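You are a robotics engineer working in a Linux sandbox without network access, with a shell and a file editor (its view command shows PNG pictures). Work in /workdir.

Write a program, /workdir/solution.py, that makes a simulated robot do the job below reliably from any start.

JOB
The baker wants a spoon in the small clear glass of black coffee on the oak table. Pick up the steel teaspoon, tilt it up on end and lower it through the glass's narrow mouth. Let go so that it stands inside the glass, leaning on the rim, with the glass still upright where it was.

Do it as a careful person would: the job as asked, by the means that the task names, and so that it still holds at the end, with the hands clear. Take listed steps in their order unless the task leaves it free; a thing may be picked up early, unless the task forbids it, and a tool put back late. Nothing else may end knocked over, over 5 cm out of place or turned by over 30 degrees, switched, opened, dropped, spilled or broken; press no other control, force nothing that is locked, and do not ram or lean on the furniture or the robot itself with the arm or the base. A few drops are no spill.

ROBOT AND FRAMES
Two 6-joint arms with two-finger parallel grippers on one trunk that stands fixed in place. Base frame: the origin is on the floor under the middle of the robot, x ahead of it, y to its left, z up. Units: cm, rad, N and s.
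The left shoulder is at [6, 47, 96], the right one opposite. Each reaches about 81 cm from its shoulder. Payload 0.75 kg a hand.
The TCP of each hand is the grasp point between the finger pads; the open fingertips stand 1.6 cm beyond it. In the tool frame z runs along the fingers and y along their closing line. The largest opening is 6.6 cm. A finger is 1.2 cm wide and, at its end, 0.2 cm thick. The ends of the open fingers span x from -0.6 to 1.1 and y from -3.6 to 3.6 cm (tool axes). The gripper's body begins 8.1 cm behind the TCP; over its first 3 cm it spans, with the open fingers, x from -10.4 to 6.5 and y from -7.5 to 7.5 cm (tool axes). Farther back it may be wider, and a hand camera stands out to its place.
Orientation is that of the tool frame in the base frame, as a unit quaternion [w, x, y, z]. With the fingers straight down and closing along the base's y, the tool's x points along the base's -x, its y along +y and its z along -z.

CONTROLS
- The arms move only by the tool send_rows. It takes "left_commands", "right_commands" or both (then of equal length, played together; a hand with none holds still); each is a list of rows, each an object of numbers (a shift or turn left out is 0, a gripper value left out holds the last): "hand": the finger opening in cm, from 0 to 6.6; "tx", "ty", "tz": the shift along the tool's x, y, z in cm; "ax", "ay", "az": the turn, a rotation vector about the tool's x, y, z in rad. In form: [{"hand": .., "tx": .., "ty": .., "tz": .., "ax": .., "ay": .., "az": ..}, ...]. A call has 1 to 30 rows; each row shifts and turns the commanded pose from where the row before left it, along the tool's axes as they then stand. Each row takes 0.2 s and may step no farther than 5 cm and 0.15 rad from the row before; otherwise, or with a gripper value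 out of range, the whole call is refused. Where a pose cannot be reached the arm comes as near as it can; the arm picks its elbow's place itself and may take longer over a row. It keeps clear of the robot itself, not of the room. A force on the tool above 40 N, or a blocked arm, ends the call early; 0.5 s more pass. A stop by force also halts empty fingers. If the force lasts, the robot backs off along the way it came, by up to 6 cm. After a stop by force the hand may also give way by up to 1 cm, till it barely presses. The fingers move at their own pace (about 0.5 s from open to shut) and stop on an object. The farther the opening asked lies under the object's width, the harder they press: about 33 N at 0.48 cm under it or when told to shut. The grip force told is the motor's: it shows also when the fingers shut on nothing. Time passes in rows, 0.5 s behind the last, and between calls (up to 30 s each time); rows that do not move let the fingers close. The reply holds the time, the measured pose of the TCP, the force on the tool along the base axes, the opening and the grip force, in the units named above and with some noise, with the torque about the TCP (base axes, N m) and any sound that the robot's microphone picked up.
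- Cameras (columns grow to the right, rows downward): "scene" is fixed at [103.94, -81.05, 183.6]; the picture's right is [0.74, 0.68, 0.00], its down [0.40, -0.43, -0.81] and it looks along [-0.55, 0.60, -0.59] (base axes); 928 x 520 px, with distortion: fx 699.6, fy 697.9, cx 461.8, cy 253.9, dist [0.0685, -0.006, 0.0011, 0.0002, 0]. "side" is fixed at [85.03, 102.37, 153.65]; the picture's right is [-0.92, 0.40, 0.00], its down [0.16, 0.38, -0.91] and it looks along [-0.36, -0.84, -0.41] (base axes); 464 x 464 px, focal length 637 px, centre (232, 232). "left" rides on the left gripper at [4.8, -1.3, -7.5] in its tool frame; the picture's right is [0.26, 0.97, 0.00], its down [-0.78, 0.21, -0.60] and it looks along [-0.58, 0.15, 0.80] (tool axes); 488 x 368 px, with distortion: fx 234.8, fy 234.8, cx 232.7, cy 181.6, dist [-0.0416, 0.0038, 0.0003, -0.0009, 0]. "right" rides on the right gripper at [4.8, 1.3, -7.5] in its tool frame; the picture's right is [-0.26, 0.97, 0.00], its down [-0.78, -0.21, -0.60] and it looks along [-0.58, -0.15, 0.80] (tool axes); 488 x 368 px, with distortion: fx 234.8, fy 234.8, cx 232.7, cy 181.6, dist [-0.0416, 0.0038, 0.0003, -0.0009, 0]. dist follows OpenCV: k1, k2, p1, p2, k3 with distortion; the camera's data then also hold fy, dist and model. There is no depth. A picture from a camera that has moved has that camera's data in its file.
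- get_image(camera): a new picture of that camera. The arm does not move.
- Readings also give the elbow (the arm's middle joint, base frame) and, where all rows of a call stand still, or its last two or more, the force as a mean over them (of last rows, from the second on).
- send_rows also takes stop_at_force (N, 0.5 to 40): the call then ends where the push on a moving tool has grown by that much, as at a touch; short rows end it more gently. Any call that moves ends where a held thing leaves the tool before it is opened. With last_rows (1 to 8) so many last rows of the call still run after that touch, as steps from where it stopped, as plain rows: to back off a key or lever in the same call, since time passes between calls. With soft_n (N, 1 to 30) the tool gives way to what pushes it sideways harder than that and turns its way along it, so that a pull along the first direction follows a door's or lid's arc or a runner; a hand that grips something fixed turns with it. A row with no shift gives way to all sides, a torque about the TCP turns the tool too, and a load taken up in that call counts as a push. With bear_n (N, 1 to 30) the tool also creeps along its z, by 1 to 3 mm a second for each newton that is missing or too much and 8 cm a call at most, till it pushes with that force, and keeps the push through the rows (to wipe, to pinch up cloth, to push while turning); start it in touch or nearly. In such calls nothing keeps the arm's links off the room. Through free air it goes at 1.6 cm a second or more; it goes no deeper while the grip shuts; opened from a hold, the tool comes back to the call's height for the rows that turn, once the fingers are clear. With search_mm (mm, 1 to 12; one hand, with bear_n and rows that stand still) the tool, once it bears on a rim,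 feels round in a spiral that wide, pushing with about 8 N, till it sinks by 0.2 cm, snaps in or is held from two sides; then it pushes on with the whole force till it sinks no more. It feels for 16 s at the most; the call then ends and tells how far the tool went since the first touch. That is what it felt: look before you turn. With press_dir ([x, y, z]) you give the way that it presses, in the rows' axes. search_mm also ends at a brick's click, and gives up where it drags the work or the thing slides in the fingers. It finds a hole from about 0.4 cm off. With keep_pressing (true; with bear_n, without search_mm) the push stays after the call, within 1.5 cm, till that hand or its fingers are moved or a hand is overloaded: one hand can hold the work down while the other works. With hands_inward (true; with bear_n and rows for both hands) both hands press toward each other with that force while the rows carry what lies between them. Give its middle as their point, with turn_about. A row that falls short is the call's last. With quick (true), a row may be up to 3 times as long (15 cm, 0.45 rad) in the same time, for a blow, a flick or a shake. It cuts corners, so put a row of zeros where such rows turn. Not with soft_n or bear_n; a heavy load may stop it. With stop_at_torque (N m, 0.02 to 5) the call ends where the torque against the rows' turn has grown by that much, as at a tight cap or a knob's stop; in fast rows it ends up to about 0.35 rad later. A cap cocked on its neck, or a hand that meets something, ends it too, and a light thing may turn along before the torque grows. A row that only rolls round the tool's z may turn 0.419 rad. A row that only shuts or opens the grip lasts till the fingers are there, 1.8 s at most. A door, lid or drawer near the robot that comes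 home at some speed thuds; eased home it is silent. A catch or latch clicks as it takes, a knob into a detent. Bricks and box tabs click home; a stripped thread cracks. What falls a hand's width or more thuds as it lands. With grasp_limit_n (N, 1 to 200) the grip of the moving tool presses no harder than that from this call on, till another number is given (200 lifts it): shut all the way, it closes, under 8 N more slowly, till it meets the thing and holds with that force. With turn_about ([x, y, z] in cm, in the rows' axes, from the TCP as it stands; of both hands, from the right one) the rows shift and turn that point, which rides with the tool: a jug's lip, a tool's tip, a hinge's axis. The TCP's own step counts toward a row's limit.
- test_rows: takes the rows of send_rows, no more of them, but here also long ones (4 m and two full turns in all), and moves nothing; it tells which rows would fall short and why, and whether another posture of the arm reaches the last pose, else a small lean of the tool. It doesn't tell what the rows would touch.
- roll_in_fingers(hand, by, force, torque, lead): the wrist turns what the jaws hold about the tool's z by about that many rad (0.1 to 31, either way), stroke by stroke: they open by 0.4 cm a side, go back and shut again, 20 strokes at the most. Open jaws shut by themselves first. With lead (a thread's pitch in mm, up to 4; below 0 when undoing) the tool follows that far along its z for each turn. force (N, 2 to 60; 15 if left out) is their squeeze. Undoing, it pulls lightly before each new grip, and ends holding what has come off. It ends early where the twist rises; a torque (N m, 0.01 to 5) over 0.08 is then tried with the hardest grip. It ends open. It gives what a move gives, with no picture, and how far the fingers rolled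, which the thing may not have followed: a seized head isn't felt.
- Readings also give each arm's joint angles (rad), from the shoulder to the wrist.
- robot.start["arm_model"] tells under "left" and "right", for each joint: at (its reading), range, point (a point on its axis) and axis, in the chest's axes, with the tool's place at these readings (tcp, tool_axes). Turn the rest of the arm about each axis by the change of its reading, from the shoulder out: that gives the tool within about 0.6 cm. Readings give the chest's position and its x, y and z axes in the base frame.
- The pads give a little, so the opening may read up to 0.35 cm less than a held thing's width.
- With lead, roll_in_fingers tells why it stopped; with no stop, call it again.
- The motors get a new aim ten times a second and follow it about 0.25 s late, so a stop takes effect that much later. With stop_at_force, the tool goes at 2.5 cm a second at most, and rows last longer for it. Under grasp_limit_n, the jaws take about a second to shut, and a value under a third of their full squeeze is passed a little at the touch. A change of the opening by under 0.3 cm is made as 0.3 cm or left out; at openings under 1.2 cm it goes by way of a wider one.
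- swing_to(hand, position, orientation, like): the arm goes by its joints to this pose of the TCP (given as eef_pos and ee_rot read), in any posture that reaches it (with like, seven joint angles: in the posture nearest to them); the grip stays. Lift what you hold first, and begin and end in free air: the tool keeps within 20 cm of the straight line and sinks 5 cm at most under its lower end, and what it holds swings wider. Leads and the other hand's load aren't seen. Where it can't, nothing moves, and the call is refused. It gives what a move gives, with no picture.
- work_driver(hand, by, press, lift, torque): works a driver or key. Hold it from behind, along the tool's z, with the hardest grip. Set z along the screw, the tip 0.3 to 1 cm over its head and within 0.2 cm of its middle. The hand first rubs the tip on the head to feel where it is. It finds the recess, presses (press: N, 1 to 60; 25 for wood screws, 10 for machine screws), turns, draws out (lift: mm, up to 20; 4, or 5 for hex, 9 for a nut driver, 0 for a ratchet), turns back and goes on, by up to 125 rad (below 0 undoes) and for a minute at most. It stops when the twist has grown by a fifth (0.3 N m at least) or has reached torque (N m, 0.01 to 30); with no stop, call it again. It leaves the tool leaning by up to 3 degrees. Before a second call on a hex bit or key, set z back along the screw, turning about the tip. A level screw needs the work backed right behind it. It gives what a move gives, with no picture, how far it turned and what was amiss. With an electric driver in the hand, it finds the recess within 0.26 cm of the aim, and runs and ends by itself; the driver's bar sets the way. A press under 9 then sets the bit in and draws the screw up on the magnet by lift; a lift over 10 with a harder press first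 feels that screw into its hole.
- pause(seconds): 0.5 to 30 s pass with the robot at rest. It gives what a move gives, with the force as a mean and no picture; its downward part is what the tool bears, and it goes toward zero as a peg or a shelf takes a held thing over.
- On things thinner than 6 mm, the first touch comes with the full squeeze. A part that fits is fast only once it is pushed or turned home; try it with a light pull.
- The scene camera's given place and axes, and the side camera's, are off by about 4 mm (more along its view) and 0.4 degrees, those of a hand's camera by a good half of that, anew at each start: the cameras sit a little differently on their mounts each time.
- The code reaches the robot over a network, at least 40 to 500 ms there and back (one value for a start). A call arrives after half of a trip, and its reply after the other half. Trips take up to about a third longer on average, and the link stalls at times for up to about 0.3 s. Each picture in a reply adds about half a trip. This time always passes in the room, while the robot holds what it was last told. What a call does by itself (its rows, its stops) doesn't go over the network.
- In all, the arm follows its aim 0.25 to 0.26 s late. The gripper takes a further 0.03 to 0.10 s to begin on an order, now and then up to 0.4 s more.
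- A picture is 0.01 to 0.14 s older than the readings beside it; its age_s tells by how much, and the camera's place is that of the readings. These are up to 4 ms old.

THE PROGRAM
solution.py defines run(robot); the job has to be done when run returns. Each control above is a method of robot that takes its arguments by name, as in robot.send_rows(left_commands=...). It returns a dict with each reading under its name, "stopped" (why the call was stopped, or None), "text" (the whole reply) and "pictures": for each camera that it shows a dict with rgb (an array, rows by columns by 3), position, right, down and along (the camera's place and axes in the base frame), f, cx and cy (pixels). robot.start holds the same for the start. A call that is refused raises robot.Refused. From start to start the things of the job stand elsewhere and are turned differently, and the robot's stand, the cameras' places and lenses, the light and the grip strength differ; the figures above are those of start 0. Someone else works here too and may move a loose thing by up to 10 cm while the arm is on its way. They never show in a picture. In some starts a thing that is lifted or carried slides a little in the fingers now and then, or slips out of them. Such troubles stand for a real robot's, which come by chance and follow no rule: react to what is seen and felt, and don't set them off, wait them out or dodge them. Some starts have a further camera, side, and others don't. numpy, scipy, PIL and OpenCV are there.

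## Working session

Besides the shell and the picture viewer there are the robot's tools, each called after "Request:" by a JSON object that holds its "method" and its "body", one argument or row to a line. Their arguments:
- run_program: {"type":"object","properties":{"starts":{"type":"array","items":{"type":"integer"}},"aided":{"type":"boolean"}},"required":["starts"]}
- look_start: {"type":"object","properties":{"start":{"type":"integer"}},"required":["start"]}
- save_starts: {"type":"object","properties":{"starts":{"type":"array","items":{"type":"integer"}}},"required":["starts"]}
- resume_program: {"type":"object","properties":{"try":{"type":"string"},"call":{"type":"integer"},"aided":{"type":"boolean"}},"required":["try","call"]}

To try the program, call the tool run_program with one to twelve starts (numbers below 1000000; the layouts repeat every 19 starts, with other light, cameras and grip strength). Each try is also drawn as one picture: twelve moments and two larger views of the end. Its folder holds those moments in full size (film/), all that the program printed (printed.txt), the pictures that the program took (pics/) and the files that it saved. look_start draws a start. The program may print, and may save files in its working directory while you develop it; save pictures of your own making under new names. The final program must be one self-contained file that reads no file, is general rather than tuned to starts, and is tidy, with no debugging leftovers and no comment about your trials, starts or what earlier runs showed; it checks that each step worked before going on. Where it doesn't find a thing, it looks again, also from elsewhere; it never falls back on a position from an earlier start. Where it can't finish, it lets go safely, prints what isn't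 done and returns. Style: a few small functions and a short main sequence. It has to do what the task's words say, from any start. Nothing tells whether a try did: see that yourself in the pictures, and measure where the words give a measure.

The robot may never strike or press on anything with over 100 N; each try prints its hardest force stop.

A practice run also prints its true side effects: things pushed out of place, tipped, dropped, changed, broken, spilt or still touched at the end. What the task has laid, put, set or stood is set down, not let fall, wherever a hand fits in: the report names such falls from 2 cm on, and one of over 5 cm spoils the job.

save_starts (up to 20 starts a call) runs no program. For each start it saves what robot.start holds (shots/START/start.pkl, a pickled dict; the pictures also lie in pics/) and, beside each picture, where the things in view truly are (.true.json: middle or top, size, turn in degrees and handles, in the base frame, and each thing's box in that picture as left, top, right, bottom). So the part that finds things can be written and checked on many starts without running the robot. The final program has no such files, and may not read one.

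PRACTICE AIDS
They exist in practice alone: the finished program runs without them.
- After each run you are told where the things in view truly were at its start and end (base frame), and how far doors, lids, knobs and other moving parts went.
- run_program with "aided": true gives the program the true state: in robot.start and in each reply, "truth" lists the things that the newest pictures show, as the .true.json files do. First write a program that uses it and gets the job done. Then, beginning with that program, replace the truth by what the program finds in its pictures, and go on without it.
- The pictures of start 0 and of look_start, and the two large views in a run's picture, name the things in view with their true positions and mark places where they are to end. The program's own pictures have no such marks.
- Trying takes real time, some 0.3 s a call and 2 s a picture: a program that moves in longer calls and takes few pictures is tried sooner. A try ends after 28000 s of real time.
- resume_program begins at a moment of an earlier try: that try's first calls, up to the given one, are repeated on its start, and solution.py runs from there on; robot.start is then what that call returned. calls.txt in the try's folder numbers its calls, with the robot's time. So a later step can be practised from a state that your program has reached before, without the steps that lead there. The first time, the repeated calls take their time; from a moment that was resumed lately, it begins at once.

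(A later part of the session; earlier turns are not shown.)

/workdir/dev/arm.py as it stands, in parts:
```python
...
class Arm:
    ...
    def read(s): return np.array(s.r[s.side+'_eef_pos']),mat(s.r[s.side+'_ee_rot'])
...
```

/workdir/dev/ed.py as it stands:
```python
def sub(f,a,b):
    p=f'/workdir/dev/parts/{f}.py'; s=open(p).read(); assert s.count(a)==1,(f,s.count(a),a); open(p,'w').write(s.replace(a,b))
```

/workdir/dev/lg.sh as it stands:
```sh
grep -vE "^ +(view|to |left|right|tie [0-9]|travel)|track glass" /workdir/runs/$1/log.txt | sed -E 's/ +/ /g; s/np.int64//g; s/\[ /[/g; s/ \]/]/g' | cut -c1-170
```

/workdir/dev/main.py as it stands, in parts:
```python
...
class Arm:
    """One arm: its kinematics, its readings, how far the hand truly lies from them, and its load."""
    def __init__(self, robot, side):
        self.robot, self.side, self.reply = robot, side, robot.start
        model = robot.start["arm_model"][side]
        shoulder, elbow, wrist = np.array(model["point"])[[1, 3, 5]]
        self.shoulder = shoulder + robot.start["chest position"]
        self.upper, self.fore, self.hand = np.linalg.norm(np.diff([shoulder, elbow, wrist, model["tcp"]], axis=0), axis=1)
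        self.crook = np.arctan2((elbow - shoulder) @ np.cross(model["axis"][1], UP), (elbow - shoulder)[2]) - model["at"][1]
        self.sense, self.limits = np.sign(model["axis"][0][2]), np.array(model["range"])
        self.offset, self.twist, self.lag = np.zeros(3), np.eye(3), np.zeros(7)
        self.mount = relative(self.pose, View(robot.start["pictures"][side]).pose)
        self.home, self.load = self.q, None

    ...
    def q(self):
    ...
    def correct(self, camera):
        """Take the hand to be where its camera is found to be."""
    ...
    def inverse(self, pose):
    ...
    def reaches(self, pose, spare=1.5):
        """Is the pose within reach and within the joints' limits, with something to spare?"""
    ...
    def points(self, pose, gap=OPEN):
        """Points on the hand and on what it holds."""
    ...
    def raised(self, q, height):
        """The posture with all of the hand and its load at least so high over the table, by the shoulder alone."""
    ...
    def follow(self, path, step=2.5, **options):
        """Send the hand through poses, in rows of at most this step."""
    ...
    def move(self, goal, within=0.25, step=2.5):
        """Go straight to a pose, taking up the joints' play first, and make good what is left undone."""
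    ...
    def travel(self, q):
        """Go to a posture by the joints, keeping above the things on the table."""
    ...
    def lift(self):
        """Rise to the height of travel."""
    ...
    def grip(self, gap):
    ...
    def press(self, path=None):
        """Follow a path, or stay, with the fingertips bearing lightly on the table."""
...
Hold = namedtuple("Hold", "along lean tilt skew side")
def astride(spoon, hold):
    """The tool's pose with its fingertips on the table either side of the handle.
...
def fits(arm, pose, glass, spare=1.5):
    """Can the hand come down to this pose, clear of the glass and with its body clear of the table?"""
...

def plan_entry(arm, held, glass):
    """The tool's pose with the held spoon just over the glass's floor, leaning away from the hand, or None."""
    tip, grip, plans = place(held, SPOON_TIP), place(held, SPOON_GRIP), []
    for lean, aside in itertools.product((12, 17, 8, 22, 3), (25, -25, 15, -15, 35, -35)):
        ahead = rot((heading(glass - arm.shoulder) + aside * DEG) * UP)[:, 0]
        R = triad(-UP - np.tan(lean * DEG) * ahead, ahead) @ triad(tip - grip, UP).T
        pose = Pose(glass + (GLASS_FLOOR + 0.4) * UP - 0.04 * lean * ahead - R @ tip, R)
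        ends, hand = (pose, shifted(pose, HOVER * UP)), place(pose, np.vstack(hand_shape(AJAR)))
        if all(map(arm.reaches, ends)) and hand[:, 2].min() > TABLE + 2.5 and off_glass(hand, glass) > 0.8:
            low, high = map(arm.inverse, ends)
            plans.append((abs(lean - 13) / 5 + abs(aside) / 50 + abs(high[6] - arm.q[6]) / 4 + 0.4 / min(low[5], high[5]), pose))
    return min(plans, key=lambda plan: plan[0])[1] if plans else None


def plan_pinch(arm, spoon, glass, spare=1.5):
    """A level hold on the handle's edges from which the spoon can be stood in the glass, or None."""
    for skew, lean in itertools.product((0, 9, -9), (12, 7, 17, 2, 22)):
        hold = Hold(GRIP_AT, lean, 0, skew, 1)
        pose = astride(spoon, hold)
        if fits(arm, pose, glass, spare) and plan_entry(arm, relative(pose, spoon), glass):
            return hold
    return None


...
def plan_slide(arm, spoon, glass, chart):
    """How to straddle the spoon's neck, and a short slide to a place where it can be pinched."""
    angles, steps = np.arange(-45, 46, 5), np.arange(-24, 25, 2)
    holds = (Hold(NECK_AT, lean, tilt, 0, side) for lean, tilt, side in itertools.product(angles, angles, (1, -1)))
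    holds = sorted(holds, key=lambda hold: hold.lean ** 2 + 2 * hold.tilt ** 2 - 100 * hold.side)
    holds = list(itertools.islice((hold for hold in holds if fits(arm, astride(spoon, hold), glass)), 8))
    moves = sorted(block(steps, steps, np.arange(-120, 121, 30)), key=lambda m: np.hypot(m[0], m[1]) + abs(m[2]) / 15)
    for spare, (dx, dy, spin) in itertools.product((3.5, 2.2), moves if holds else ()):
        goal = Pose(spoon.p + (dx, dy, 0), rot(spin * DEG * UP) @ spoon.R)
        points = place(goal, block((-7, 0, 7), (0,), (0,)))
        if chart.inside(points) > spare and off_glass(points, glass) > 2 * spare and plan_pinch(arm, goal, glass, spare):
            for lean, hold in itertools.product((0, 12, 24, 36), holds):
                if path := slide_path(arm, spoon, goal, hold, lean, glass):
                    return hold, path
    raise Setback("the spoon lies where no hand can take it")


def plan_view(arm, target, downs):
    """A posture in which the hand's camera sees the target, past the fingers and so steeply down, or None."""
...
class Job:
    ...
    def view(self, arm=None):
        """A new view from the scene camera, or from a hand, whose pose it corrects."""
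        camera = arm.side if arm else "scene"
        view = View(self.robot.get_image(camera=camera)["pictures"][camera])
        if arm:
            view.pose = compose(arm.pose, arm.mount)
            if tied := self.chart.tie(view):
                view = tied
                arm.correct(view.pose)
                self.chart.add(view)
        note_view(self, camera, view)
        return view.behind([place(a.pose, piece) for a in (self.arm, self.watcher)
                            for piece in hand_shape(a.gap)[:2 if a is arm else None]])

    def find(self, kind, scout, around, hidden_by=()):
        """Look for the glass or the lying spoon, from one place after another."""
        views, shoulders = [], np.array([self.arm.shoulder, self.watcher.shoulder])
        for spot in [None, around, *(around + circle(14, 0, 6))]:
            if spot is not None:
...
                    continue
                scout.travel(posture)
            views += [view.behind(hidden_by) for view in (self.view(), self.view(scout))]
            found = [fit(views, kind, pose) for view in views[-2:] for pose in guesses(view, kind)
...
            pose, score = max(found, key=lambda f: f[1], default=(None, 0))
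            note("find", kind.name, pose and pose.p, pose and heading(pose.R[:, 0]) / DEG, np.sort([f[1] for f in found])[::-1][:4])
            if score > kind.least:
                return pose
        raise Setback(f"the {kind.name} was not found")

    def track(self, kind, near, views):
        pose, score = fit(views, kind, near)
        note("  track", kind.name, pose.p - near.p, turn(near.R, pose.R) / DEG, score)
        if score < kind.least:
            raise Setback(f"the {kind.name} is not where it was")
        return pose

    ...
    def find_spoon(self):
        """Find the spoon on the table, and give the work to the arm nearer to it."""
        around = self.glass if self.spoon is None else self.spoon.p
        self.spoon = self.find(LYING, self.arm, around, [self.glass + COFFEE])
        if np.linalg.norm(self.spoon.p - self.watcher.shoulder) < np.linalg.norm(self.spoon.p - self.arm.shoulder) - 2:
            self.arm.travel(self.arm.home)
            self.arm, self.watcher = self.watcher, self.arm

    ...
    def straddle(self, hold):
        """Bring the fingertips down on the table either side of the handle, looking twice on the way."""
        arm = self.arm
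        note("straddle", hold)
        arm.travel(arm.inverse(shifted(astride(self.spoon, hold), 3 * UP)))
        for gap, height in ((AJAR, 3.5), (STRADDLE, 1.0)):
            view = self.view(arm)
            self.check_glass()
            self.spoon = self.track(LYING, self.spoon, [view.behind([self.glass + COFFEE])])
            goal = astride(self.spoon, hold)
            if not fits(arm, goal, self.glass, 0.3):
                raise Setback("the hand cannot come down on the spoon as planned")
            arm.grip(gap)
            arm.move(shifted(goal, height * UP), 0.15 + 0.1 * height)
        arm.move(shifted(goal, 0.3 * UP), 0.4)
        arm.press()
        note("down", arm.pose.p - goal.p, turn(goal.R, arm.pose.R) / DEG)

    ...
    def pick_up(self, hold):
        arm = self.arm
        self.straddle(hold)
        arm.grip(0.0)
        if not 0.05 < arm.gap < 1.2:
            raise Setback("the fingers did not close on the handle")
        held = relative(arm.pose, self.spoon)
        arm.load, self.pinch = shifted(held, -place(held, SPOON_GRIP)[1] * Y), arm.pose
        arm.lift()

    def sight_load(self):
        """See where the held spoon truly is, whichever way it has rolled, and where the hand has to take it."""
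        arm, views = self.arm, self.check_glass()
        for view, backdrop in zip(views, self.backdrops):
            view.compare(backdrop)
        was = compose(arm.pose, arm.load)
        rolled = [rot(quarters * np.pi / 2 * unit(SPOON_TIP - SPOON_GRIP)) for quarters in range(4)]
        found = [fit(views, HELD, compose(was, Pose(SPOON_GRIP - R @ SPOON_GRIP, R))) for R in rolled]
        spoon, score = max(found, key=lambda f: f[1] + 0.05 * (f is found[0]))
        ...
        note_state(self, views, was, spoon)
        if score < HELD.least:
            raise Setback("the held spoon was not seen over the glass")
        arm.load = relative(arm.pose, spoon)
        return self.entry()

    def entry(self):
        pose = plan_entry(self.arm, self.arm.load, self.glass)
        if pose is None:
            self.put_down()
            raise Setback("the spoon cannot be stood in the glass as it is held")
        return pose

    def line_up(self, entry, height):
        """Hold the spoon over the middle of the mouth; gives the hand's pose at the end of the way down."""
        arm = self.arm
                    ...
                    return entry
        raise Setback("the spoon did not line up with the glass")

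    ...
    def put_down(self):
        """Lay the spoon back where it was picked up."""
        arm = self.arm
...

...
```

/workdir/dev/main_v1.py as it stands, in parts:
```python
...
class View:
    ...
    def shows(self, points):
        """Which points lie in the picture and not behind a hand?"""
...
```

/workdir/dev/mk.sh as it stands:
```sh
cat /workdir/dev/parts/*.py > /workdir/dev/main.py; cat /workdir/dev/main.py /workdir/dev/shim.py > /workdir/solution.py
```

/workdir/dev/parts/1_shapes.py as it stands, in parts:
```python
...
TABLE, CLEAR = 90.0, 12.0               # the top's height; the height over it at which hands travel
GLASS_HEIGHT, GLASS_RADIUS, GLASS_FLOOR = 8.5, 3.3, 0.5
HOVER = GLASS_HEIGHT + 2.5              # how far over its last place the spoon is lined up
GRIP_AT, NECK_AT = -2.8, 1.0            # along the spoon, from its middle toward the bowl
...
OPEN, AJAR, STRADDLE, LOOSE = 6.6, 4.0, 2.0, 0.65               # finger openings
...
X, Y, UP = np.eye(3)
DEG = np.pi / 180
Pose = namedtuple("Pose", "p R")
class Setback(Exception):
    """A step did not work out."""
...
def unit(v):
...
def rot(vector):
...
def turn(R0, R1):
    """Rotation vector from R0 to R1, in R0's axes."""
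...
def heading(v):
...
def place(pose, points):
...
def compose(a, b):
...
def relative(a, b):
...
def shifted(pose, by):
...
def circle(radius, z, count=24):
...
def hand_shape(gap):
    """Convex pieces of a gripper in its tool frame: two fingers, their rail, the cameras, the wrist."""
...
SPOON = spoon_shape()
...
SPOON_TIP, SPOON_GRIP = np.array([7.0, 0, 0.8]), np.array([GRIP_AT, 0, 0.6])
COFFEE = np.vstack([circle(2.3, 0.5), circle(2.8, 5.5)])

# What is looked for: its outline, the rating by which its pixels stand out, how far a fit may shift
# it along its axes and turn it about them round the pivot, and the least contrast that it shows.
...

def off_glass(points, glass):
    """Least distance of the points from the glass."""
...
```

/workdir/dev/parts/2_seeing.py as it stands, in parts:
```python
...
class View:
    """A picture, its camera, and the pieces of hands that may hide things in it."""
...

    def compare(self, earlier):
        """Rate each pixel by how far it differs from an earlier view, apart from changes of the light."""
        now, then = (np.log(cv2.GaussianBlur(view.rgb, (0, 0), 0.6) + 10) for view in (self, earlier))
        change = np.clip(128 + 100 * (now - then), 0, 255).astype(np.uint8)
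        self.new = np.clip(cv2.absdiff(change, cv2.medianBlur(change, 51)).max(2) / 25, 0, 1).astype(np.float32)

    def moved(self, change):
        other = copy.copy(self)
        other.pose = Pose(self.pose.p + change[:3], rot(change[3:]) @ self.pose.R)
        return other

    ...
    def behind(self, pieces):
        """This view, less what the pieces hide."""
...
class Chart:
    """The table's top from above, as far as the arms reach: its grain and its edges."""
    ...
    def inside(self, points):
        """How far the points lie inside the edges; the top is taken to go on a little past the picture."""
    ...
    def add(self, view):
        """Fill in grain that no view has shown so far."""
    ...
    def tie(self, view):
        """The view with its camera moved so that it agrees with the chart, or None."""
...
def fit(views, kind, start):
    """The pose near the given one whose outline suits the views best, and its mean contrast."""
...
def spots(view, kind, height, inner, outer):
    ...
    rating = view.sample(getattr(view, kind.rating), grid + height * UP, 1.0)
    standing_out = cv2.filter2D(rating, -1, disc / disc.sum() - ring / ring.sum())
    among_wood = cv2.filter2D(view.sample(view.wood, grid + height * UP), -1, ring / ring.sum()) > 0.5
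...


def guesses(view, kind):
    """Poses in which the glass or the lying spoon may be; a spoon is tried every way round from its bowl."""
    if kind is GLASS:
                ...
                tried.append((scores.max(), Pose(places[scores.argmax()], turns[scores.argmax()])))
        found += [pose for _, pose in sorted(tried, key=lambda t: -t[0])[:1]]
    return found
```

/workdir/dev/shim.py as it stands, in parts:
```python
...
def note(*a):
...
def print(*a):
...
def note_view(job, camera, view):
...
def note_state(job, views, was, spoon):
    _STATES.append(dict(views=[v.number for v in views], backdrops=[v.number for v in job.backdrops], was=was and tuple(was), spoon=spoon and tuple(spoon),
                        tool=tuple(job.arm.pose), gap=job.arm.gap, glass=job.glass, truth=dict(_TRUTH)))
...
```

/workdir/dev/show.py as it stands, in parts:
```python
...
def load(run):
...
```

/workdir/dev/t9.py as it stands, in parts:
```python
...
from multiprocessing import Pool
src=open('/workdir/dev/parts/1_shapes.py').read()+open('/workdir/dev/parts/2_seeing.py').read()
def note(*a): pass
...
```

```bash
cd /workdir; python - <<'E'
import sys,re; sys.path.insert(0,'dev')
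from ed import sub
sub('1_shapes','circle(2.3, 0.5), circle(2.8, 5.5)','circle(2.25, 0.2), circle(2.8, 5.5)')
p='/workdir/dev/parts/1_shapes.py'; s=open(p).read()
a=s.index('# What is looked for'); b=s.index('def off_glass')
s=s[:a]+'''FLIPPED = Pose(1.5 * UP, rot(4 * DEG * Y) @ rot(np.pi * X))     # the spoon lying with its bowl's back up

# What is looked for: its outline, the rating by which its pixels stand out, how far it is apt to be
# shifted along its axes and turned about them round the pivot, and the least contrast that it shows.
Kind = namedtuple("Kind", "name shape rating spread pivot least")
GLASS = Kind("glass", [COFFEE], "dark", np.array([.8, .8, 0, 0, 0, 0]), np.zeros(3), 0.25)
LYING = Kind("spoon", SPOON, "odd", np.array([.5, .4, 0, 0, 0, .05]), 2 * X, 0.24)
HELD = Kind("held spoon", SPOON[4:], "new", np.array([.6, .1, .1, .3, .12, .05]), SPOON_GRIP, 0.2)
STANDING = Kind("standing spoon", SPOON[:6], "new", np.array([.2, .2, .2, .3, .04, .08]), SPOON_TIP, 0.15)


'''+s[b:]
open(p,'w').write(s)
p='/workdir/dev/parts/2_seeing.py'; s=open(p).read()
a=s.index('    def compare'); b=s.index('    def moved')
s=s[:a]+'''    def compare(self, earlier):
        """Rate each pixel by how far it differs from all earlier views that show it, changes of the light apart."""
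        now, *before = (np.log(cv2.GaussianBlur(view.rgb, (0, 0), 0.6) + 25) for view in (self, *earlier))
        self.new = np.ones_like(self.wood)
        for view, then in zip(earlier, before):
            change = np.clip(128 + 100 * (now - then), 0, 255).astype(np.uint8)
            differs = cv2.absdiff(change, cv2.medianBlur(change, 51)).max(2) / np.float32(20)
            self.new = np.minimum(self.new, differs + 1 - view.open)

'''+s[b:]
open(p,'w').write(s)
sub('2_seeing','''        found += [pose for _, pose in sorted(tried, key=lambda t: -t[0])[:1]]
    return found
''','''        found += [pose for _, pose in sorted(tried, key=lambda t: -t[0])[:1]]
    return found + [compose(pose, FLIPPED) for pose in found]
''')
sub('2_seeing','''a spoon is tried every way round from its bowl."""''','''a spoon is tried every way round from its bowl, either side up."""''')
sub('2_seeing','''def guesses(view, kind):''','''def best_fit(views, kind, starts):
    return max((fit(views, kind, start) for start in starts), key=lambda found: found[1], default=(None, 0.0))


def guesses(view, kind):''')
sub('4_planning','def plan_entry(arm, held, glass):','def plan_entry(arm, held, glass, spare):')
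sub('4_planning','itertools.product((12, 17, 8, 22, 3), (25, -25, 15, -15, 35, -35))','itertools.product(range(-6, 25, 4), (0, 12, -12, 24, -24, 36, -36))')
sub('4_planning','''        if all(map(arm.reaches, ends)) and hand[:, 2].min() > TABLE + 2.5 and off_glass(hand, glass) > 0.8:
            low, high = map(arm.inverse, ends)
            plans.append((abs(lean - 13) / 5 + abs(aside) / 50 + abs(high[6] - arm.q[6]) / 4 + 0.4 / min(low[5], high[5]), pose))
''','''        if all(arm.reaches(end, spare) for end in ends) and hand[:, 2].min() > TABLE + 2:
            low, high = map(arm.inverse, ends)
            crowding = max(1.2 - off_glass(hand, glass), 0)
            if crowding < 1.2 - 0.3 * spare:
                cost = abs(lean - 12) / 8 + 2 * crowding + 0.4 / min(low[5], high[5]) + np.linalg.norm(turn(arm.pose.R, R))
                plans.append((cost, pose))
''')
sub('4_planning','plan_entry(arm, relative(pose, spoon), glass)','plan_entry(arm, relative(pose, spoon), glass, 2.0)')
sub('4_planning','''    holds = (Hold(NECK_AT, lean,''','''    along = NECK_AT if spoon.R[2, 2] > 0 else GRIP_AT
    holds = (Hold(along, lean,''')
sub('4_planning',"How to straddle the spoon's neck, and","How to straddle the handle where it stands off the table, and")
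E
cat > dev/parts/5_job.py <<'E'
# ---------------------------------------------------------------- the job

class Job:
    def __init__(self, robot):
        self.robot = robot
        self.chart = Chart(View(robot.start["pictures"]["scene"]))
        self.arm, self.watcher = Arm(robot, "left"), Arm(robot, "right")
        self.glass, self.spoon = self.chart.middle, None
        self.pinch = self.held = None   # the hand's pose at the pick-up, and the spoon's in it
        self.backdrops = []             # views of the glass while it was empty

    def view(self, arm=None):
        """A new view from the scene camera, or from a hand, whose pose it corrects."""
        camera = arm.side if arm else "scene"
        view = View(self.robot.get_image(camera=camera)["pictures"][camera])
        if arm:
            view.pose = compose(arm.pose, arm.mount)
            if tied := self.chart.tie(view):
                view = tied
                arm.correct(view.pose)
                self.chart.add(view)
        note_view(self, camera, view)
        return view.behind([place(a.pose, piece) for a in (self.arm, self.watcher)
                            for piece in hand_shape(a.gap)[:2 if a is arm else None]])

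    def find(self, kind, scout, spots, hidden_by=()):
        """Look for the glass or the lying spoon with a hand aimed at one spot after another (None: as it is)."""
        views, shoulders = [], np.array([self.arm.shoulder, self.watcher.shoulder])
        for spot in spots:
            if spot is not None:
                if (posture := plan_view(scout, spot, (70, 55, 40))) is None:
                    continue
                scout.travel(posture)
            views += [view.behind(hidden_by) for view in (self.view(scout), self.view())]
            starts = [pose for view in views[-2:] for pose in guesses(view, kind)
                      if self.chart.inside(pose.p) > -10 and np.linalg.norm(pose.p - shoulders, axis=1).min() < 82]
            pose, score = best_fit(views, kind, starts)
            note("find", kind.name, pose and pose.p, pose and heading(pose.R[:, 0]) / DEG, pose and pose.R[2, 2], score, len(starts))
            if score > kind.least:
                return pose
        raise Setback(f"the {kind.name} was not found")

    def find_glass(self):
        """Find the glass, and set the other hand to watch it."""
        self.glass = self.find(GLASS, self.watcher, [None, self.glass, *(self.glass + circle(14, 0, 6))]).p
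        if (posture := plan_view(self.watcher, self.glass + 10 * UP, (36, 30, 24))) is not None:
            self.watcher.travel(posture)

    def find_spoon(self):
        """Find the spoon on the table, and give the work to the arm nearer to it."""
        around = np.append(self.arm.pose.p[:2], TABLE)
        if self.chart.inside(around) < 0:
            around = self.glass + 15 * unit((self.arm.shoulder - self.glass) * (1, 1, 0))
        self.spoon = self.find(LYING, self.arm, [around, *(around + circle(14, 0, 6))], [self.glass + COFFEE])
        if np.linalg.norm(self.spoon.p - self.watcher.shoulder) < np.linalg.norm(self.spoon.p - self.arm.shoulder) - 3:
            self.arm, self.watcher = self.watcher, self.arm
            self.watcher.travel(self.watcher.home)

    def track(self, kind, near, views):
        pose, score = fit(views, kind, near)
        note("  track", kind.name, pose.p - near.p, turn(near.R, pose.R) / DEG, score)
        if score < kind.least:
            raise Setback(f"the {kind.name} is not where it was")
        return pose

    def check_glass(self):
        """Make sure that the glass has stayed. Gives the views of it, with what is new in them marked."""
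        views = [self.view(), self.view(self.watcher)]
        self.glass = self.track(GLASS, Pose(self.glass, np.eye(3)), views).p
        for view, earlier in zip(views, zip(*self.backdrops)):
            view.compare(earlier)
        return views

    def straddle(self, hold):
        """Bring the fingertips down on the table either side of the handle, looking twice on the way."""
        arm = self.arm
        note("straddle", np.array(hold))
        arm.travel(arm.inverse(shifted(astride(self.spoon, hold), 3 * UP)))
        for gap, height in ((AJAR, 3.5), (STRADDLE, 1.0)):
            self.check_glass()
            self.spoon = self.track(LYING, self.spoon, [self.view(arm).behind([self.glass + COFFEE])])
            goal = astride(self.spoon, hold)
            if not fits(arm, goal, self.glass, 0.3):
                raise Setback("the hand cannot come down on the spoon as planned")
            arm.grip(gap)
            arm.move(shifted(goal, height * UP), 0.15 + 0.1 * height)
        arm.move(shifted(goal, 0.3 * UP), 0.4)
        arm.press()
        note("down", arm.pose.p - goal.p, turn(goal.R, arm.pose.R) / DEG)

    def slide_closer(self):
        hold, path = plan_slide(self.arm, self.spoon, self.glass, self.chart)
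        note("slide to", path[-1].p, turn(astride(self.spoon, hold).R, path[-1].R) / DEG)
        self.straddle(hold)
        self.arm.grip(LOOSE)
        self.arm.press(path)

    def pick_up(self, hold):
        arm = self.arm
        self.straddle(hold)
        arm.grip(0.0)
        note("pinched", arm.gap)
        if not 0.05 < arm.gap < 1.2:
            raise Setback("the fingers did not close on the handle")
        held = relative(arm.pose, self.spoon)
        arm.load = self.held = shifted(held, -place(held, SPOON_GRIP)[1] * Y)
        self.pinch = arm.pose

    def put_down(self):
        """Lay the spoon back where it was picked up."""
        self.draw_back()
        self.arm.travel(self.arm.inverse(self.pinch))
        self.arm.move(shifted(self.pinch, UP), 0.5, 1.2)
        self.arm.press()
        self.arm.load = None

    def entry(self):
        pose = plan_entry(self.arm, self.arm.load, self.glass, 0.6)
        if pose is None:
            self.put_down()
            raise Setback("the spoon cannot be stood in the glass as it is held")
        return pose

    def sight_load(self):
        """See how the spoon truly sits in the fingers, whichever way it has rolled."""
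        arm = self.arm
        own = self.view(arm)
        views, was = self.check_glass(), compose(arm.pose, self.held)
        rolls = rot(np.arange(4)[:, None] * np.pi / 2 * unit(SPOON_TIP - SPOON_GRIP))
        spoon, score = best_fit(views, HELD, [compose(was, Pose(SPOON_GRIP - R @ SPOON_GRIP, R)) for R in rolls])
        note("load", score, "tip", place(spoon, SPOON_TIP), "by", place(spoon, SPOON_TIP) - place(was, SPOON_TIP), turn(was.R, spoon.R) / DEG)
        note_state(self, views + [own], was, spoon)
        if score < HELD.least:
            self.put_down()
            raise Setback("the held spoon was not seen over the glass")
        arm.load = relative(arm.pose, spoon)

    def line_up(self, entry, height):
        """Hold the spoon over the middle of the mouth; gives the hand's pose at the end of the way down."""
        arm = self.arm
        for _ in range(4):
            arm.move(shifted(entry, height * UP))
            self.sight_load()
            entry = self.entry()
            if np.linalg.norm(turn(arm.pose.R, entry.R)) < 9 * DEG:
                tip = place(arm.load, SPOON_TIP)
                entry = Pose(place(entry, tip) - arm.pose.R @ tip, arm.pose.R)
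                if np.linalg.norm((entry.p - arm.pose.p)[:2]) < 0.7:
                    return entry
        raise Setback("the spoon did not line up with the glass")

    def stand_in_glass(self):
        arm = self.arm
        self.backdrops = [self.check_glass()]
        arm.travel(arm.raised(arm.inverse(shifted(self.entry(), HOVER * UP)), HOVER + 7))
        self.view(arm)
        self.backdrops.append(self.check_glass())
        entry = self.line_up(self.entry(), HOVER)
        entry = self.line_up(entry, GLASS_HEIGHT + 0.7)
        note("entry", entry.p)
        for height in (6.0, 3.0, 1.0, 0.0):
            arm.move(shifted(entry, height * UP), 0.35, 1.2)
        self.view()
        arm.load = None
        arm.grip(AJAR)
        arm.follow([shifted(arm.pose, UP - 6 * arm.pose.R[:, 2])])

    def spoon_stands(self):
        """Is there a handle leaning on the rim that was not there while the glass was empty?"""
        if self.arm.load or not self.backdrops:
            return False
        self.arm.travel(self.arm.home)
        lean = rot(61 * DEG * Y)
        starts = [Pose(self.glass + 6.45 * UP - 1.4 * R[:, 0] - R @ lean @ (0, 0, 0.7), R @ lean)
                  for R in rot(np.arange(0, 360, 20)[:, None] * DEG * UP)]
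        views = self.check_glass()
        pose, score = best_fit(views, STANDING, starts)
        note("standing", heading(pose.R[:, 0]) / DEG, score)
        note_state(self, views, None, pose)
        return score > STANDING.least

    def draw_back(self):
        """Take the hand up from the table or the glass: straight up with the spoon, else with open fingers."""
        arm = self.arm
        if arm.load:
            lack = TABLE + CLEAR - arm.points(arm.pose)[:, 2].min()
            if off_glass(arm.points(arm.pose), self.glass) < 2.5:
                arm.move(shifted(arm.pose, max(lack - 2, 0) * UP), 1.0)
        elif arm.gap < STRADDLE - 0.3:
            arm.grip(STRADDLE)
        arm.lift()
        if not arm.load and arm.gap < OPEN - 0.3:
            arm.grip(OPEN)

    def advance(self):
        """Look how things stand and take the next step; true once the spoon is seen standing in the glass."""
        self.draw_back()
        self.find_glass()
        if self.arm.load:
            self.stand_in_glass()
        elif self.spoon_stands():
            return True
        else:
            self.backdrops = []
            self.find_spoon()
            if hold := plan_pinch(self.arm, self.spoon, self.glass):
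                self.pick_up(hold)
            else:
                self.slide_closer()
        return False


def run(robot):
    job = Job(robot)
    for _ in range(12):
        try:
            if job.advance():
                print("The spoon stands in the glass.")
                break
        except Setback as why:
            print("SETBACK", why)
    job.watcher.travel(job.watcher.home)
E
python - <<'E'
s=open('/workdir/dev/shim.py').read()
s=s.replace("backdrops=[v.number for v in job.backdrops]","backdrops=[[v.number for v in b] for b in job.backdrops]")
open('/workdir/dev/shim.py','w').write(s)
E
sh dev/mk.sh; python dev/t4.py | cut -d' ' -f1,11- | sed -E 's/\.0([,)])/\1/g; s/ +/ /g'
```

```text
0 6 slide (1, 10, -30, 0, 1) by [-1.5 0.5] [-2.13 -7.51 64.36] 0.2s
1 5 slide (1, 0, -10, 0, 1) by [-1.37 -0.76] [-6.6 -9.08 30.81] 0.1s
2 look 5 slide (1, -25, 0, 0, 1) by [-10.89 7.83] [ -6.54 -24.42 29.52] 1.1s
3 4 slide (1, -5, -10, 0, -1) by [0.84 0.15] [ -1.27 -0.14 119.49] 0.2s
4 5 pinch (-2.8, 17, 0, 0, 1) 0.0s
5 look 6 pinch (-2.8, 12, 0, 0, 1) 0.0s
6 look 6 pinch (-2.8, 12, 0, 0, 1) 0.0s
7 6 pinch (-2.8, 17, 0, 0, 1) 0.0s
8 look 6 slide (1, -15, 0, 0, 1) by [-7.72 7.71] [ 0. -15. 0.] 0.5s
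9 True look 6 pinch (-2.8, 17, 0, 0, 1) 0.0s
10 look 6 slide (1, -5, 0, 0, 1) by [-1.28 -0.4 ] [-1.31 -4.89 29.98] 0.1s
11 look 6 pinch (-2.8, 12, 0, 0, 1) 0.0s
12 6 slide (1, 0, 15, 0, 1) by [-2.44 1.34] [ 7.29 -2.99 -60.69] 0.5s
13 True look 6 slide (1, -10, 0, 0, -1) by [-7.75 1.65] [ -2.62 9.77 -29.92] 0.5s
14 True look 5 slide (1, 0, 10, 0, 1) by [-0.83 -5.71] [ 0.05 -32.46 -31.91] 0.7s
15 look 6 pinch (-2.8, 17, 0, 0, 1) 0.0s
16 look 6 pinch (-2.8, 12, 0, 0, 1) 0.0s
17 look 5 slide (1, 0, -5, 0, 1) by [-0.61 -0.48] [ 1.76 -8.26 60.16] 0.1s
18 look 6 slide (1, 10, -5, 0, 1) by [-1.71 2.13] [-4.99 9.99 0.44] 0.1s
```

Request:
{"method": "run_program", "body": {
  "starts": [14,3,1,4,5,7,8,9],
  "aided": true
}}

```text
start 14: the program ran to its end; ended at 157 s after 87 calls; force stops 0; side effects: none; picture: runs/009_start14/film.png
truly, at the start (base frame, cm): teaspoon middle [50.2, 9.9, 90.7], turned -141.0 degrees; coffee glass middle [55.1, -6.0, 94.3], turned -153.0 degrees
truly, at the end (base frame, cm): teaspoon middle [56.4, -6.8, 96.5], turned 151.0 degrees; coffee glass middle [55.2, -6.1, 94.3], turned -153.0 degrees
truly, parts that move: probe thermometer button slides from 0 (shut) to 4 (open) mm: -0 at the start, -0 to -0 on the way, -0 at the end
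The spoon stands in the glass.

start 3: the program ran to its end; ended at 187 s after 128 calls; force stops 0; side effects: none; picture: runs/009_start3/film.png
truly, at the start (base frame, cm): teaspoon middle [58.1, 23.5, 90.7], turned 159.0 degrees; coffee glass middle [60.4, -1.1, 94.3], turned -77.0 degrees
truly, at the end (base frame, cm): teaspoon middle [61.8, -0.8, 96.5], turned 178.0 degrees; coffee glass middle [60.4, -0.9, 94.3], turned -68.0 degrees
truly, parts that move: probe thermometer button slides from 0 (shut) to 4 (open) mm: -0 at the start, -0 to -0 on the way, -0 at the end
SETBACK the spoon did not line up with the glass
The spoon stands in the glass.

start 1: the program ran to its end; ended at 151 s after 114 calls; force stops 0; side effects: none; picture: runs/009_start1/film.png
truly, at the start (base frame, cm): teaspoon middle [57.7, 18.1, 90.7], turned 70.0 degrees; coffee glass middle [58.8, -0.6, 94.3], turned -58.0 degrees
truly, at the end (base frame, cm): teaspoon middle [58.9, -2.1, 96.4], turned 97.0 degrees; coffee glass middle [58.8, -0.6, 94.3], turned -58.0 degrees
truly, parts that move: probe thermometer button slides from 0 (shut) to 4 (open) mm: -0 at the start, -0 to -0 on the way, -0 at the end
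SETBACK the spoon is not where it was
SETBACK the spoon slipped out of the fingers
The spoon stands in the glass.

start 4: the program ran to its end; ended at 98 s after 79 calls; force stops 0; side effects: none; picture: runs/009_start4/film.png
truly, at the start (base frame, cm): teaspoon middle [59.3, 17.2, 90.7], turned 23.0 degrees; coffee glass middle [56.9, -4.9, 94.3], turned -86.0 degrees
truly, at the end (base frame, cm): teaspoon middle [58.1, -5.7, 96.5], turned 129.0 degrees; coffee glass middle [57.1, -4.7, 94.3], turned -83.0 degrees
truly, parts that move: probe thermometer button slides from 0 (shut) to 4 (open) mm: -0 at the start, -0 to -0 on the way, -0 at the end
SETBACK the spoon is not where it was
The spoon stands in the glass.

start 5: the program ran to its end; ended at 109 s after 64 calls; force stops 0; side effects: none; picture: runs/009_start5/film.png
truly, at the start (base frame, cm): teaspoon middle [53.2, 30.2, 90.7], turned -134.0 degrees; coffee glass middle [54.1, -3.0, 94.3], turned 67.0 degrees
truly, at the end (base frame, cm): teaspoon middle [55.6, -3.4, 96.4], turned 164.0 degrees; coffee glass middle [54.2, -3.1, 94.3], turned 68.0 degrees
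truly, parts that move: probe thermometer button slides from 0 (shut) to 4 (open) mm: -0 at the start, -0 to -0 on the way, -0 at the end
The spoon stands in the glass.

start 7: the program ran to its end; ended at 119 s after 77 calls; force stops 0; side effects: none; picture: runs/009_start7/film.png
truly, at the start (base frame, cm): teaspoon middle [62.4, 20.2, 90.7], turned -59.0 degrees; coffee glass middle [56.4, -0.1, 94.3], turned 40.0 degrees
truly, at the end (base frame, cm): teaspoon middle [57.7, -0.3, 96.4], turned 168.0 degrees; coffee glass middle [56.3, 0.1, 94.3], turned 44.0 degrees
truly, parts that move: probe thermometer button slides from 0 (shut) to 4 (open) mm: -0 at the start, -0 to -0 on the way, -0 at the end
The spoon stands in the glass.

start 8: the program ran to its end; ended at 234 s after 143 calls; force stops 0; side effects: spoon was dragged, not carried; picture: runs/009_start8/film.png
truly, at the start (base frame, cm): teaspoon middle [57.6, 12.7, 90.7], turned 134.0 degrees; coffee glass middle [44.9, 0.5, 94.3], turned 106.0 degrees
truly, at the end (base frame, cm): teaspoon middle [59.7, 4.7, 90.7], turned 137.0 degrees; coffee glass middle [44.9, 0.5, 94.3], turned 106.0 degrees; flour brush middle [64.4, -10.6, 93.9], turned 50.0 degrees; white dough scraper middle [80.4, 5.8, 90.8], turned 55.0 degrees; probe thermometer button middle [81.3, -9.2, 92.5], slid to -0.0 (shut 0.0, open 0.4); probe thermometer middle [75.8, -14.7, 91.0], turned 45.0 degrees
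truly, parts that move: probe thermometer button slides from 0 (shut) to 4 (open) mm: -0 at the start, -0 to -0 on the way, -0 at the end
SETBACK the spoon is not where it was
SETBACK the spoon is not where it was
SETBACK the spoon is not where it was
SETBACK the spoon is not where it was
SETBACK the spoon is not where it was
SETBACK the spoon is not where it was
SETBACK the spoon is not where it was
SETBACK the spoon is not where it was
SETBACK the spoon is not where it was
SETBACK the spoon is not where it was
SETBACK the spoon is not where it was
SETBACK the spoon is not where it was

start 9: the program ran to its end; ended at 101 s after 61 calls; force stops 0; side effects: none; picture: runs/009_start9/film.png
truly, at the start (base frame, cm): teaspoon middle [61.6, 15.1, 90.7], turned -31.0 degrees; coffee glass middle [54.0, 2.8, 94.3], turned 12.0 degrees
truly, at the end (base frame, cm): teaspoon middle [53.9, 1.4, 96.4], turned 95.0 degrees; coffee glass middle [53.9, 2.9, 94.3], turned 10.0 degrees
truly, parts that move: probe thermometer button slides from 0 (shut) to 4 (open) mm: -0 at the start, -0 to -0 on the way, -0 at the end
The spoon stands in the glass.
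```

```bash
cd /workdir; sh dev/lg.sh 009_start8 | head -22 | grep -v "find glass"; echo; sh dev/lg.sh 009_start1 | grep -v "find glass"; echo;  sh dev/lg.sh 009_start3 | grep -v "find glass" | tail -n +18 | grep -v TRUTH.teasp
```

```text
 TRUTH teaspoon [57.6, 12.7, 90.7] 134.0 0 [90.0, 91.4]
 TRUTH coffee glass [44.9, 0.5, 94.3] 106.0 0 [90.0, 98.5]
find spoon [56.19 13.7 91.47] 135.52 -1.0 0.43 24
slide to [46.81 15.49 91.6] [-1.73 -25.72 30.59]
straddle [-2.8 -25. 5. 0. 1.]
 track spoon [0.22 -0.11 0.02] [-0. -0. 1.22] 0.35
 TRUTH teaspoon [59.7, 4.7, 90.7] 137.0 13 [89.7, 91.8]
 track spoon [0.37 0.42 -0.] [0. -0. 2.75] 0.01
PRINT SETBACK the spoon is not where it was
find spoon [43.59 32.8 91.49] -141.94 -1.0 0.26 22
straddle [-2.8 12. 0. 0. 1.]
 track spoon [-0.77 0.63 -0.] [0. -0. -8.53] 0.12
PRINT SETBACK the spoon is not where it was
find spoon [58.6 5.34 90.] 138.76 1.0 0.34 22
slide to [50.93 17.71 91.6] [34.88 27.41 84.22]
straddle [1. -40. -5. 0. -1.]
 track spoon [0. 0. 0.] [0. 0. 0.] 0.0
PRINT SETBACK the spoon is not where it was

 TRUTH teaspoon [57.7, 18.1, 90.7] 70.0 0 [90.0, 91.4]
 TRUTH coffee glass [58.8, -0.6, 94.3] -58.0 0 [90.0, 98.5]
 tie failed 25 10
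find spoon [57.86 18.27 90.] 70.74 1.0 0.47 24
slide to [56.73 19.02 91.79] [-6.6 -9.08 30.81]
straddle [1. 0. -10. 0. 1.]
 track spoon [0.05 -0.13 0.] [0. 0. -0.38] 0.45
 TRUTH teaspoon [51.9, 19.7, 90.7] 74.0 9 [89.8, 91.7]
 TRUTH teaspoon [51.2, 19.9, 90.7] 78.0 2 [89.9, 91.5]
 TRUTH teaspoon [50.8, 20.1, 90.7] 83.0 18 [89.6, 91.9]
 track spoon [0.21 -0.37 0.] [0. 0. 1.59] 0.01
PRINT SETBACK the spoon is not where it was
find spoon [50.99 20.13 90.] 82.81 1.0 0.44 20
straddle [-2.8 12. 0. 0. 1.]
 track spoon [-0.06 -0.11 0.] [0. 0. -1.35] 0.55
 track spoon [0.07 0.21 0.] [0. 0. -0.02] 0.59
down [-0.05 -0.11 0.04] [0.81 0.51 0.12]
pinched 0.66
PRINT SETBACK the spoon slipped out of the fingers
 TRUTH teaspoon [50.7, 16.9, 90.7] 86.0 18 [89.6, 91.9]
find spoon [50.82 16.97 90.] 84.74 1.0 0.43 22
straddle [-2.8 7. 0. 0. 1.]
 track spoon [0.05 -0.02 0.] [0. 0. -0.06] 0.55
 track spoon [0.04 0.1 0.] [0. 0. -0.49] 0.55
down [-0.15 0. 0.04] [-0.45 -0.14 0.04]
pinched 0.62
 TRUTH teaspoon [50.6, 16.9, 103.9] 85.0 10 [102.0, 105.7]
 TRUTH teaspoon [57.5, -2.4, 112.8] 81.0 85 [105.8, 119.8]
 tie failed 25 1
 TRUTH teaspoon [57.5, -2.4, 112.8] 82.0 85 [105.7, 119.8]
 TRUTH teaspoon [57.5, -2.4, 112.7] 83.0 85 [105.7, 119.8]
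 TRUTH teaspoon [58.3, -2.8, 107.3] 110.0 83 [100.2, 114.4]
 tie failed 25 0
load 0.42 tip [58.15 -1.78 100.55] by [-0.82 -1.72 -1.5] [-156.41 -6.17 11.35]
 TRUTH teaspoon [58.5, -2.0, 108.7] 95.0 75 [101.8, 115.7]
 tie failed 25 1
 TRUTH teaspoon [58.4, -2.1, 108.7] 95.0 75 [101.8, 115.7]
load 0.42 tip [58.47 -0.12 102.03] by [-0.7 -1.57 -1.54] [-152.44 -6.51 10.93]
 TRUTH teaspoon [58.8, -2.4, 106.8] 95.0 75 [99.8, 113.7]
 tie failed 25 0
 TRUTH teaspoon [58.9, -2.4, 106.8] 95.0 75 [99.9, 113.8]
 TRUTH teaspoon [58.9, -2.5, 106.9] 93.0 75 [99.9, 113.8]
load 0.42 tip [58.81 -0.57 100.28] by [-0.78 -1.66 -1.28] [-147.07 -7.66 10.16]
entry [59.15 -0.24 101.56]
 TRUTH teaspoon [58.3, -2.4, 97.7] 93.0 76 [90.7, 104.7]
 TRUTH teaspoon [58.9, -2.1, 96.4] 97.0 61 [90.0, 102.9]
standing 109.88 0.44
PRINT The spoon stands in the glass.

load 0.58 tip [59.95 -0.62 101.99] by [0.14 0.08 0.26] [-1.75 -1.22 -2.11]
load 0.51 tip [59.96 -1.37 100.02] by [-0.38 -0.47 0.26] [0.22 -3.97 0.96]
load 0.57 tip [60.15 -0.92 100.27] by [-0.09 0.28 0.19] [6.58 -2.12 -1.01]
load 0.48 tip [60.17 -1.5 100.08] by [-0.31 -0.5 0.55] [-0.76 -3.6 0.75]
load 0.56 tip [60.45 -0.89 100.64] by [0.06 0.43 0.19] [5.15 -1.45 -2.22]
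PRINT SETBACK the spoon did not line up with the glass
load 0.34 tip [60.07 -1.77 102.19] by [-0.06 -0.98 0.19] [-174.8 -6.82 -1.04]
load 0.52 tip [61. -0.82 102.37] by [0.36 0.31 0.71] [3.12 -0.08 -2.9]
load 0.49 tip [59.58 -1.29 102.28] by [-0.35 -0.26 0.94] [57.89 -1.3 5.22]
load 0.51 tip [60.41 -0.58 99.75] by [0.42 0.09 0.82] [2.77 -0.81 -1.69]
entry [60.57 -1.23 99.64]
 TRUTH coffee glass [60.4, -0.9, 94.3] -68.0 0 [90.0, 98.5]
standing 178.62 0.41
PRINT The spoon stands in the glass.
```

```bash
cd /workdir; cat > dev/t10.py <<'E'
import sys,types; sys.path[:0]=['/workdir','/workdir/dev']
from solution import *
import show
def true_tip(S_):
    T=S_['truth']['teaspoon']; G=S_['truth']['coffee glass']; c=np.array(T['centre'])
    ax=unit(c-np.array(T['handles'][0])); t=T['tilt']*DEG; y=T['yaw']*DEG
    if T['tilt']>20 and T['tilt']<160: ax=np.array([abs(np.cos(t))*np.cos(y),abs(np.cos(t))*np.sin(y),-np.sin(t)])
    return c+7*ax+np.r_[S_['glass'][:2]-G['centre'][:2],0], ax
def views_of(D,S_):
    V=[show.view(D,n) for n in S_['views']]
    for v,b in zip(V,zip(*S_['backdrops'])): v.compare([show.view(D,n) for n in b])
    return V
if __name__=='__main__':
  for run in sys.argv[1:]:
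    D=show.load(run)
    for k,S_ in enumerate(D['states']):
        if S_['was'] is None: continue
        tip,ax=true_tip(S_); was,sp=Pose(*S_['was']),Pose(*S_['spoon'])
        V=views_of(D,S_)
        print(run[4:],k,'h %.1f'%(tip[2]-98.5),'prior',place(was,SPOON_TIP)-tip,'%.0f'%(np.arccos(was.R[:,0]@ax)/DEG),'fit',place(sp,SPOON_TIP)-tip,'%.0f'%(np.arccos(sp.R[:,0]@ax)/DEG),np.array([fit([v],HELD._replace(spread=HELD.spread*0),sp)[1] for v in V[:2]]),'gap',S_['gap'])
E
python dev/t10.py $(cd runs; ls -d 009*) | sed -E 's/ +/ /g'; grep -E "view left|track spoon" runs/009_start8/log.txt | sed -E 's/ +/ /g' | cut -c1-20 | head -12 | tr '\n' ';'; grep -c "tie failed" runs/009*/log.txt | tr '\n' ' '
```

```text
start1 0 h 1.9 prior [0.86 1.9 1.7 ] 2 fit [0.04 0.18 0.19] 7 [0.49 0.27] gap 0.62
start1 1 h 3.4 prior [0.75 1.72 1.63] 2 fit [0.05 0.15 0.09] 8 [0.52 0.34] gap 0.62
start1 2 h 1.6 prior [0.66 1.74 1.42] 1 fit [-0.12 0.08 0.14] 8 [0.54 0.25] gap 0.62
start14 0 h 3.1 prior [-0.21 0.27 0.3 ] 2 fit [-0.18 -0.02 0.2 ] 1 [0.45 0.69] gap 0.66
start14 1 h 1.5 prior [-0.16 0.16 0.04] 2 fit [0.08 0.03 0.14] 1 [0.54 0.63] gap 0.66
start3 0 h 3.4 prior [-0.36 0.04 -0.14] 1 fit [-0.22 0.12 0.12] 1 [0.53 0.58] gap 0.67
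start3 1 h 1.4 prior [-0.09 0.41 -0.1 ] 2 fit [-0.47 -0.06 0.16] 4 [0.38 0.59] gap 0.67
start3 2 h 1.7 prior [-0.43 -0.13 -0.13] 0 fit [-0.52 0.15 0.06] 3 [0.47 0.59] gap 0.67
start3 3 h 1.5 prior [-0.17 0.41 -0.42] 2 fit [-0.48 -0.09 0.13] 3 [0.34 0.5 ] gap 0.67
start3 4 h 1.9 prior [-0.32 -0.2 0.04] 1 fit [-0.26 0.23 0.23] 3 [0.52 0.62] gap 0.67
start3 5 h 3.5 prior [-0.48 0.74 0.05] 2 fit [-0.54 -0.25 0.24] 7 [0.36 0.29] gap 0.64
start3 6 h 3.6 prior [-0.64 0.01 -0.47] 2 fit [-0.29 0.32 0.24] 4 [0.39 0.59] gap 0.64
start3 7 h 3.3 prior [-0.44 0.04 -0.41] 1 fit [-0.79 -0.22 0.53] 6 [0.33 0.52] gap 0.64
start3 8 h 1.2 prior [-0.69 0.11 -0.72] 0 fit [-0.26 0.2 0.1 ] 2 [0.44 0.52] gap 0.64
start4 0 h 3.4 prior [-0.13 -0.02 -0.21] 0 fit [-0.06 0.06 0.05] 1 [0. 0.63] gap 0.64
start4 1 h 1.7 prior [ 0. 0.01 -0.01] 0 fit [-0.22 0.08 -0.05] 1 [0. 0.62] gap 0.64
start5 0 h 4.5 prior [-0.98 0.38 -1.1 ] 5 fit [-0.16 0.13 -0.28] 1 [0.36 0.6 ] gap 0.58
start5 1 h 1.8 prior [-0.9 0.31 -1.14] 4 fit [-0.45 -0.33 0.08] 4 [0.35 0.57] gap 0.55
start7 0 h 3.2 prior [-0.03 -0.13 0.16] 1 fit [-0.32 -0.29 0.21] 3 [0.55 0.57] gap 0.67
start7 1 h 3.3 prior [-0.01 -0.08 0.14] 1 fit [-0.32 -0.38 0.19] 4 [0.41 0.6 ] gap 0.67
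start7 2 h 1.1 prior [-0.07 -0.05 0.05] 1 fit [-0.13 0.1 -0.54] 2 [0.41 0.42] gap 0.67
start7 3 h 2.1 prior [-0.14 -0.09 0.16] 1 fit [-0.35 -0.3 0.35] 4 [0.36 0.37] gap 0.67
start9 0 h 3.9 prior [-0.62 0.46 -0.29] 1 fit [0.1 0.31 0.14] 4 [0.65 0.63] gap 0.61
start9 1 h 1.7 prior [-0.55 0.33 -0.28] 1 fit [0.12 0.25 0.05] 3 [0.53 0.56] gap 0.61
 view left 5; view left 9; track spoon [ 0.22 ; view left 12; track spoon [ 0.37 ; view left 15; view left 19; track spoon [-0.77 ; view left 22; view left 26; track spoon [0. 0. ; view left 29;runs/009_start1/log.txt:5 runs/009_start14/log.txt:2 runs/009_start3/log.txt:1 runs/009_start4/log.txt:0 runs/009_start5/log.txt:0 runs/009_start7/log.txt:0 runs/009_start8/log.txt:0 runs/009_start9/log.txt:2 
```

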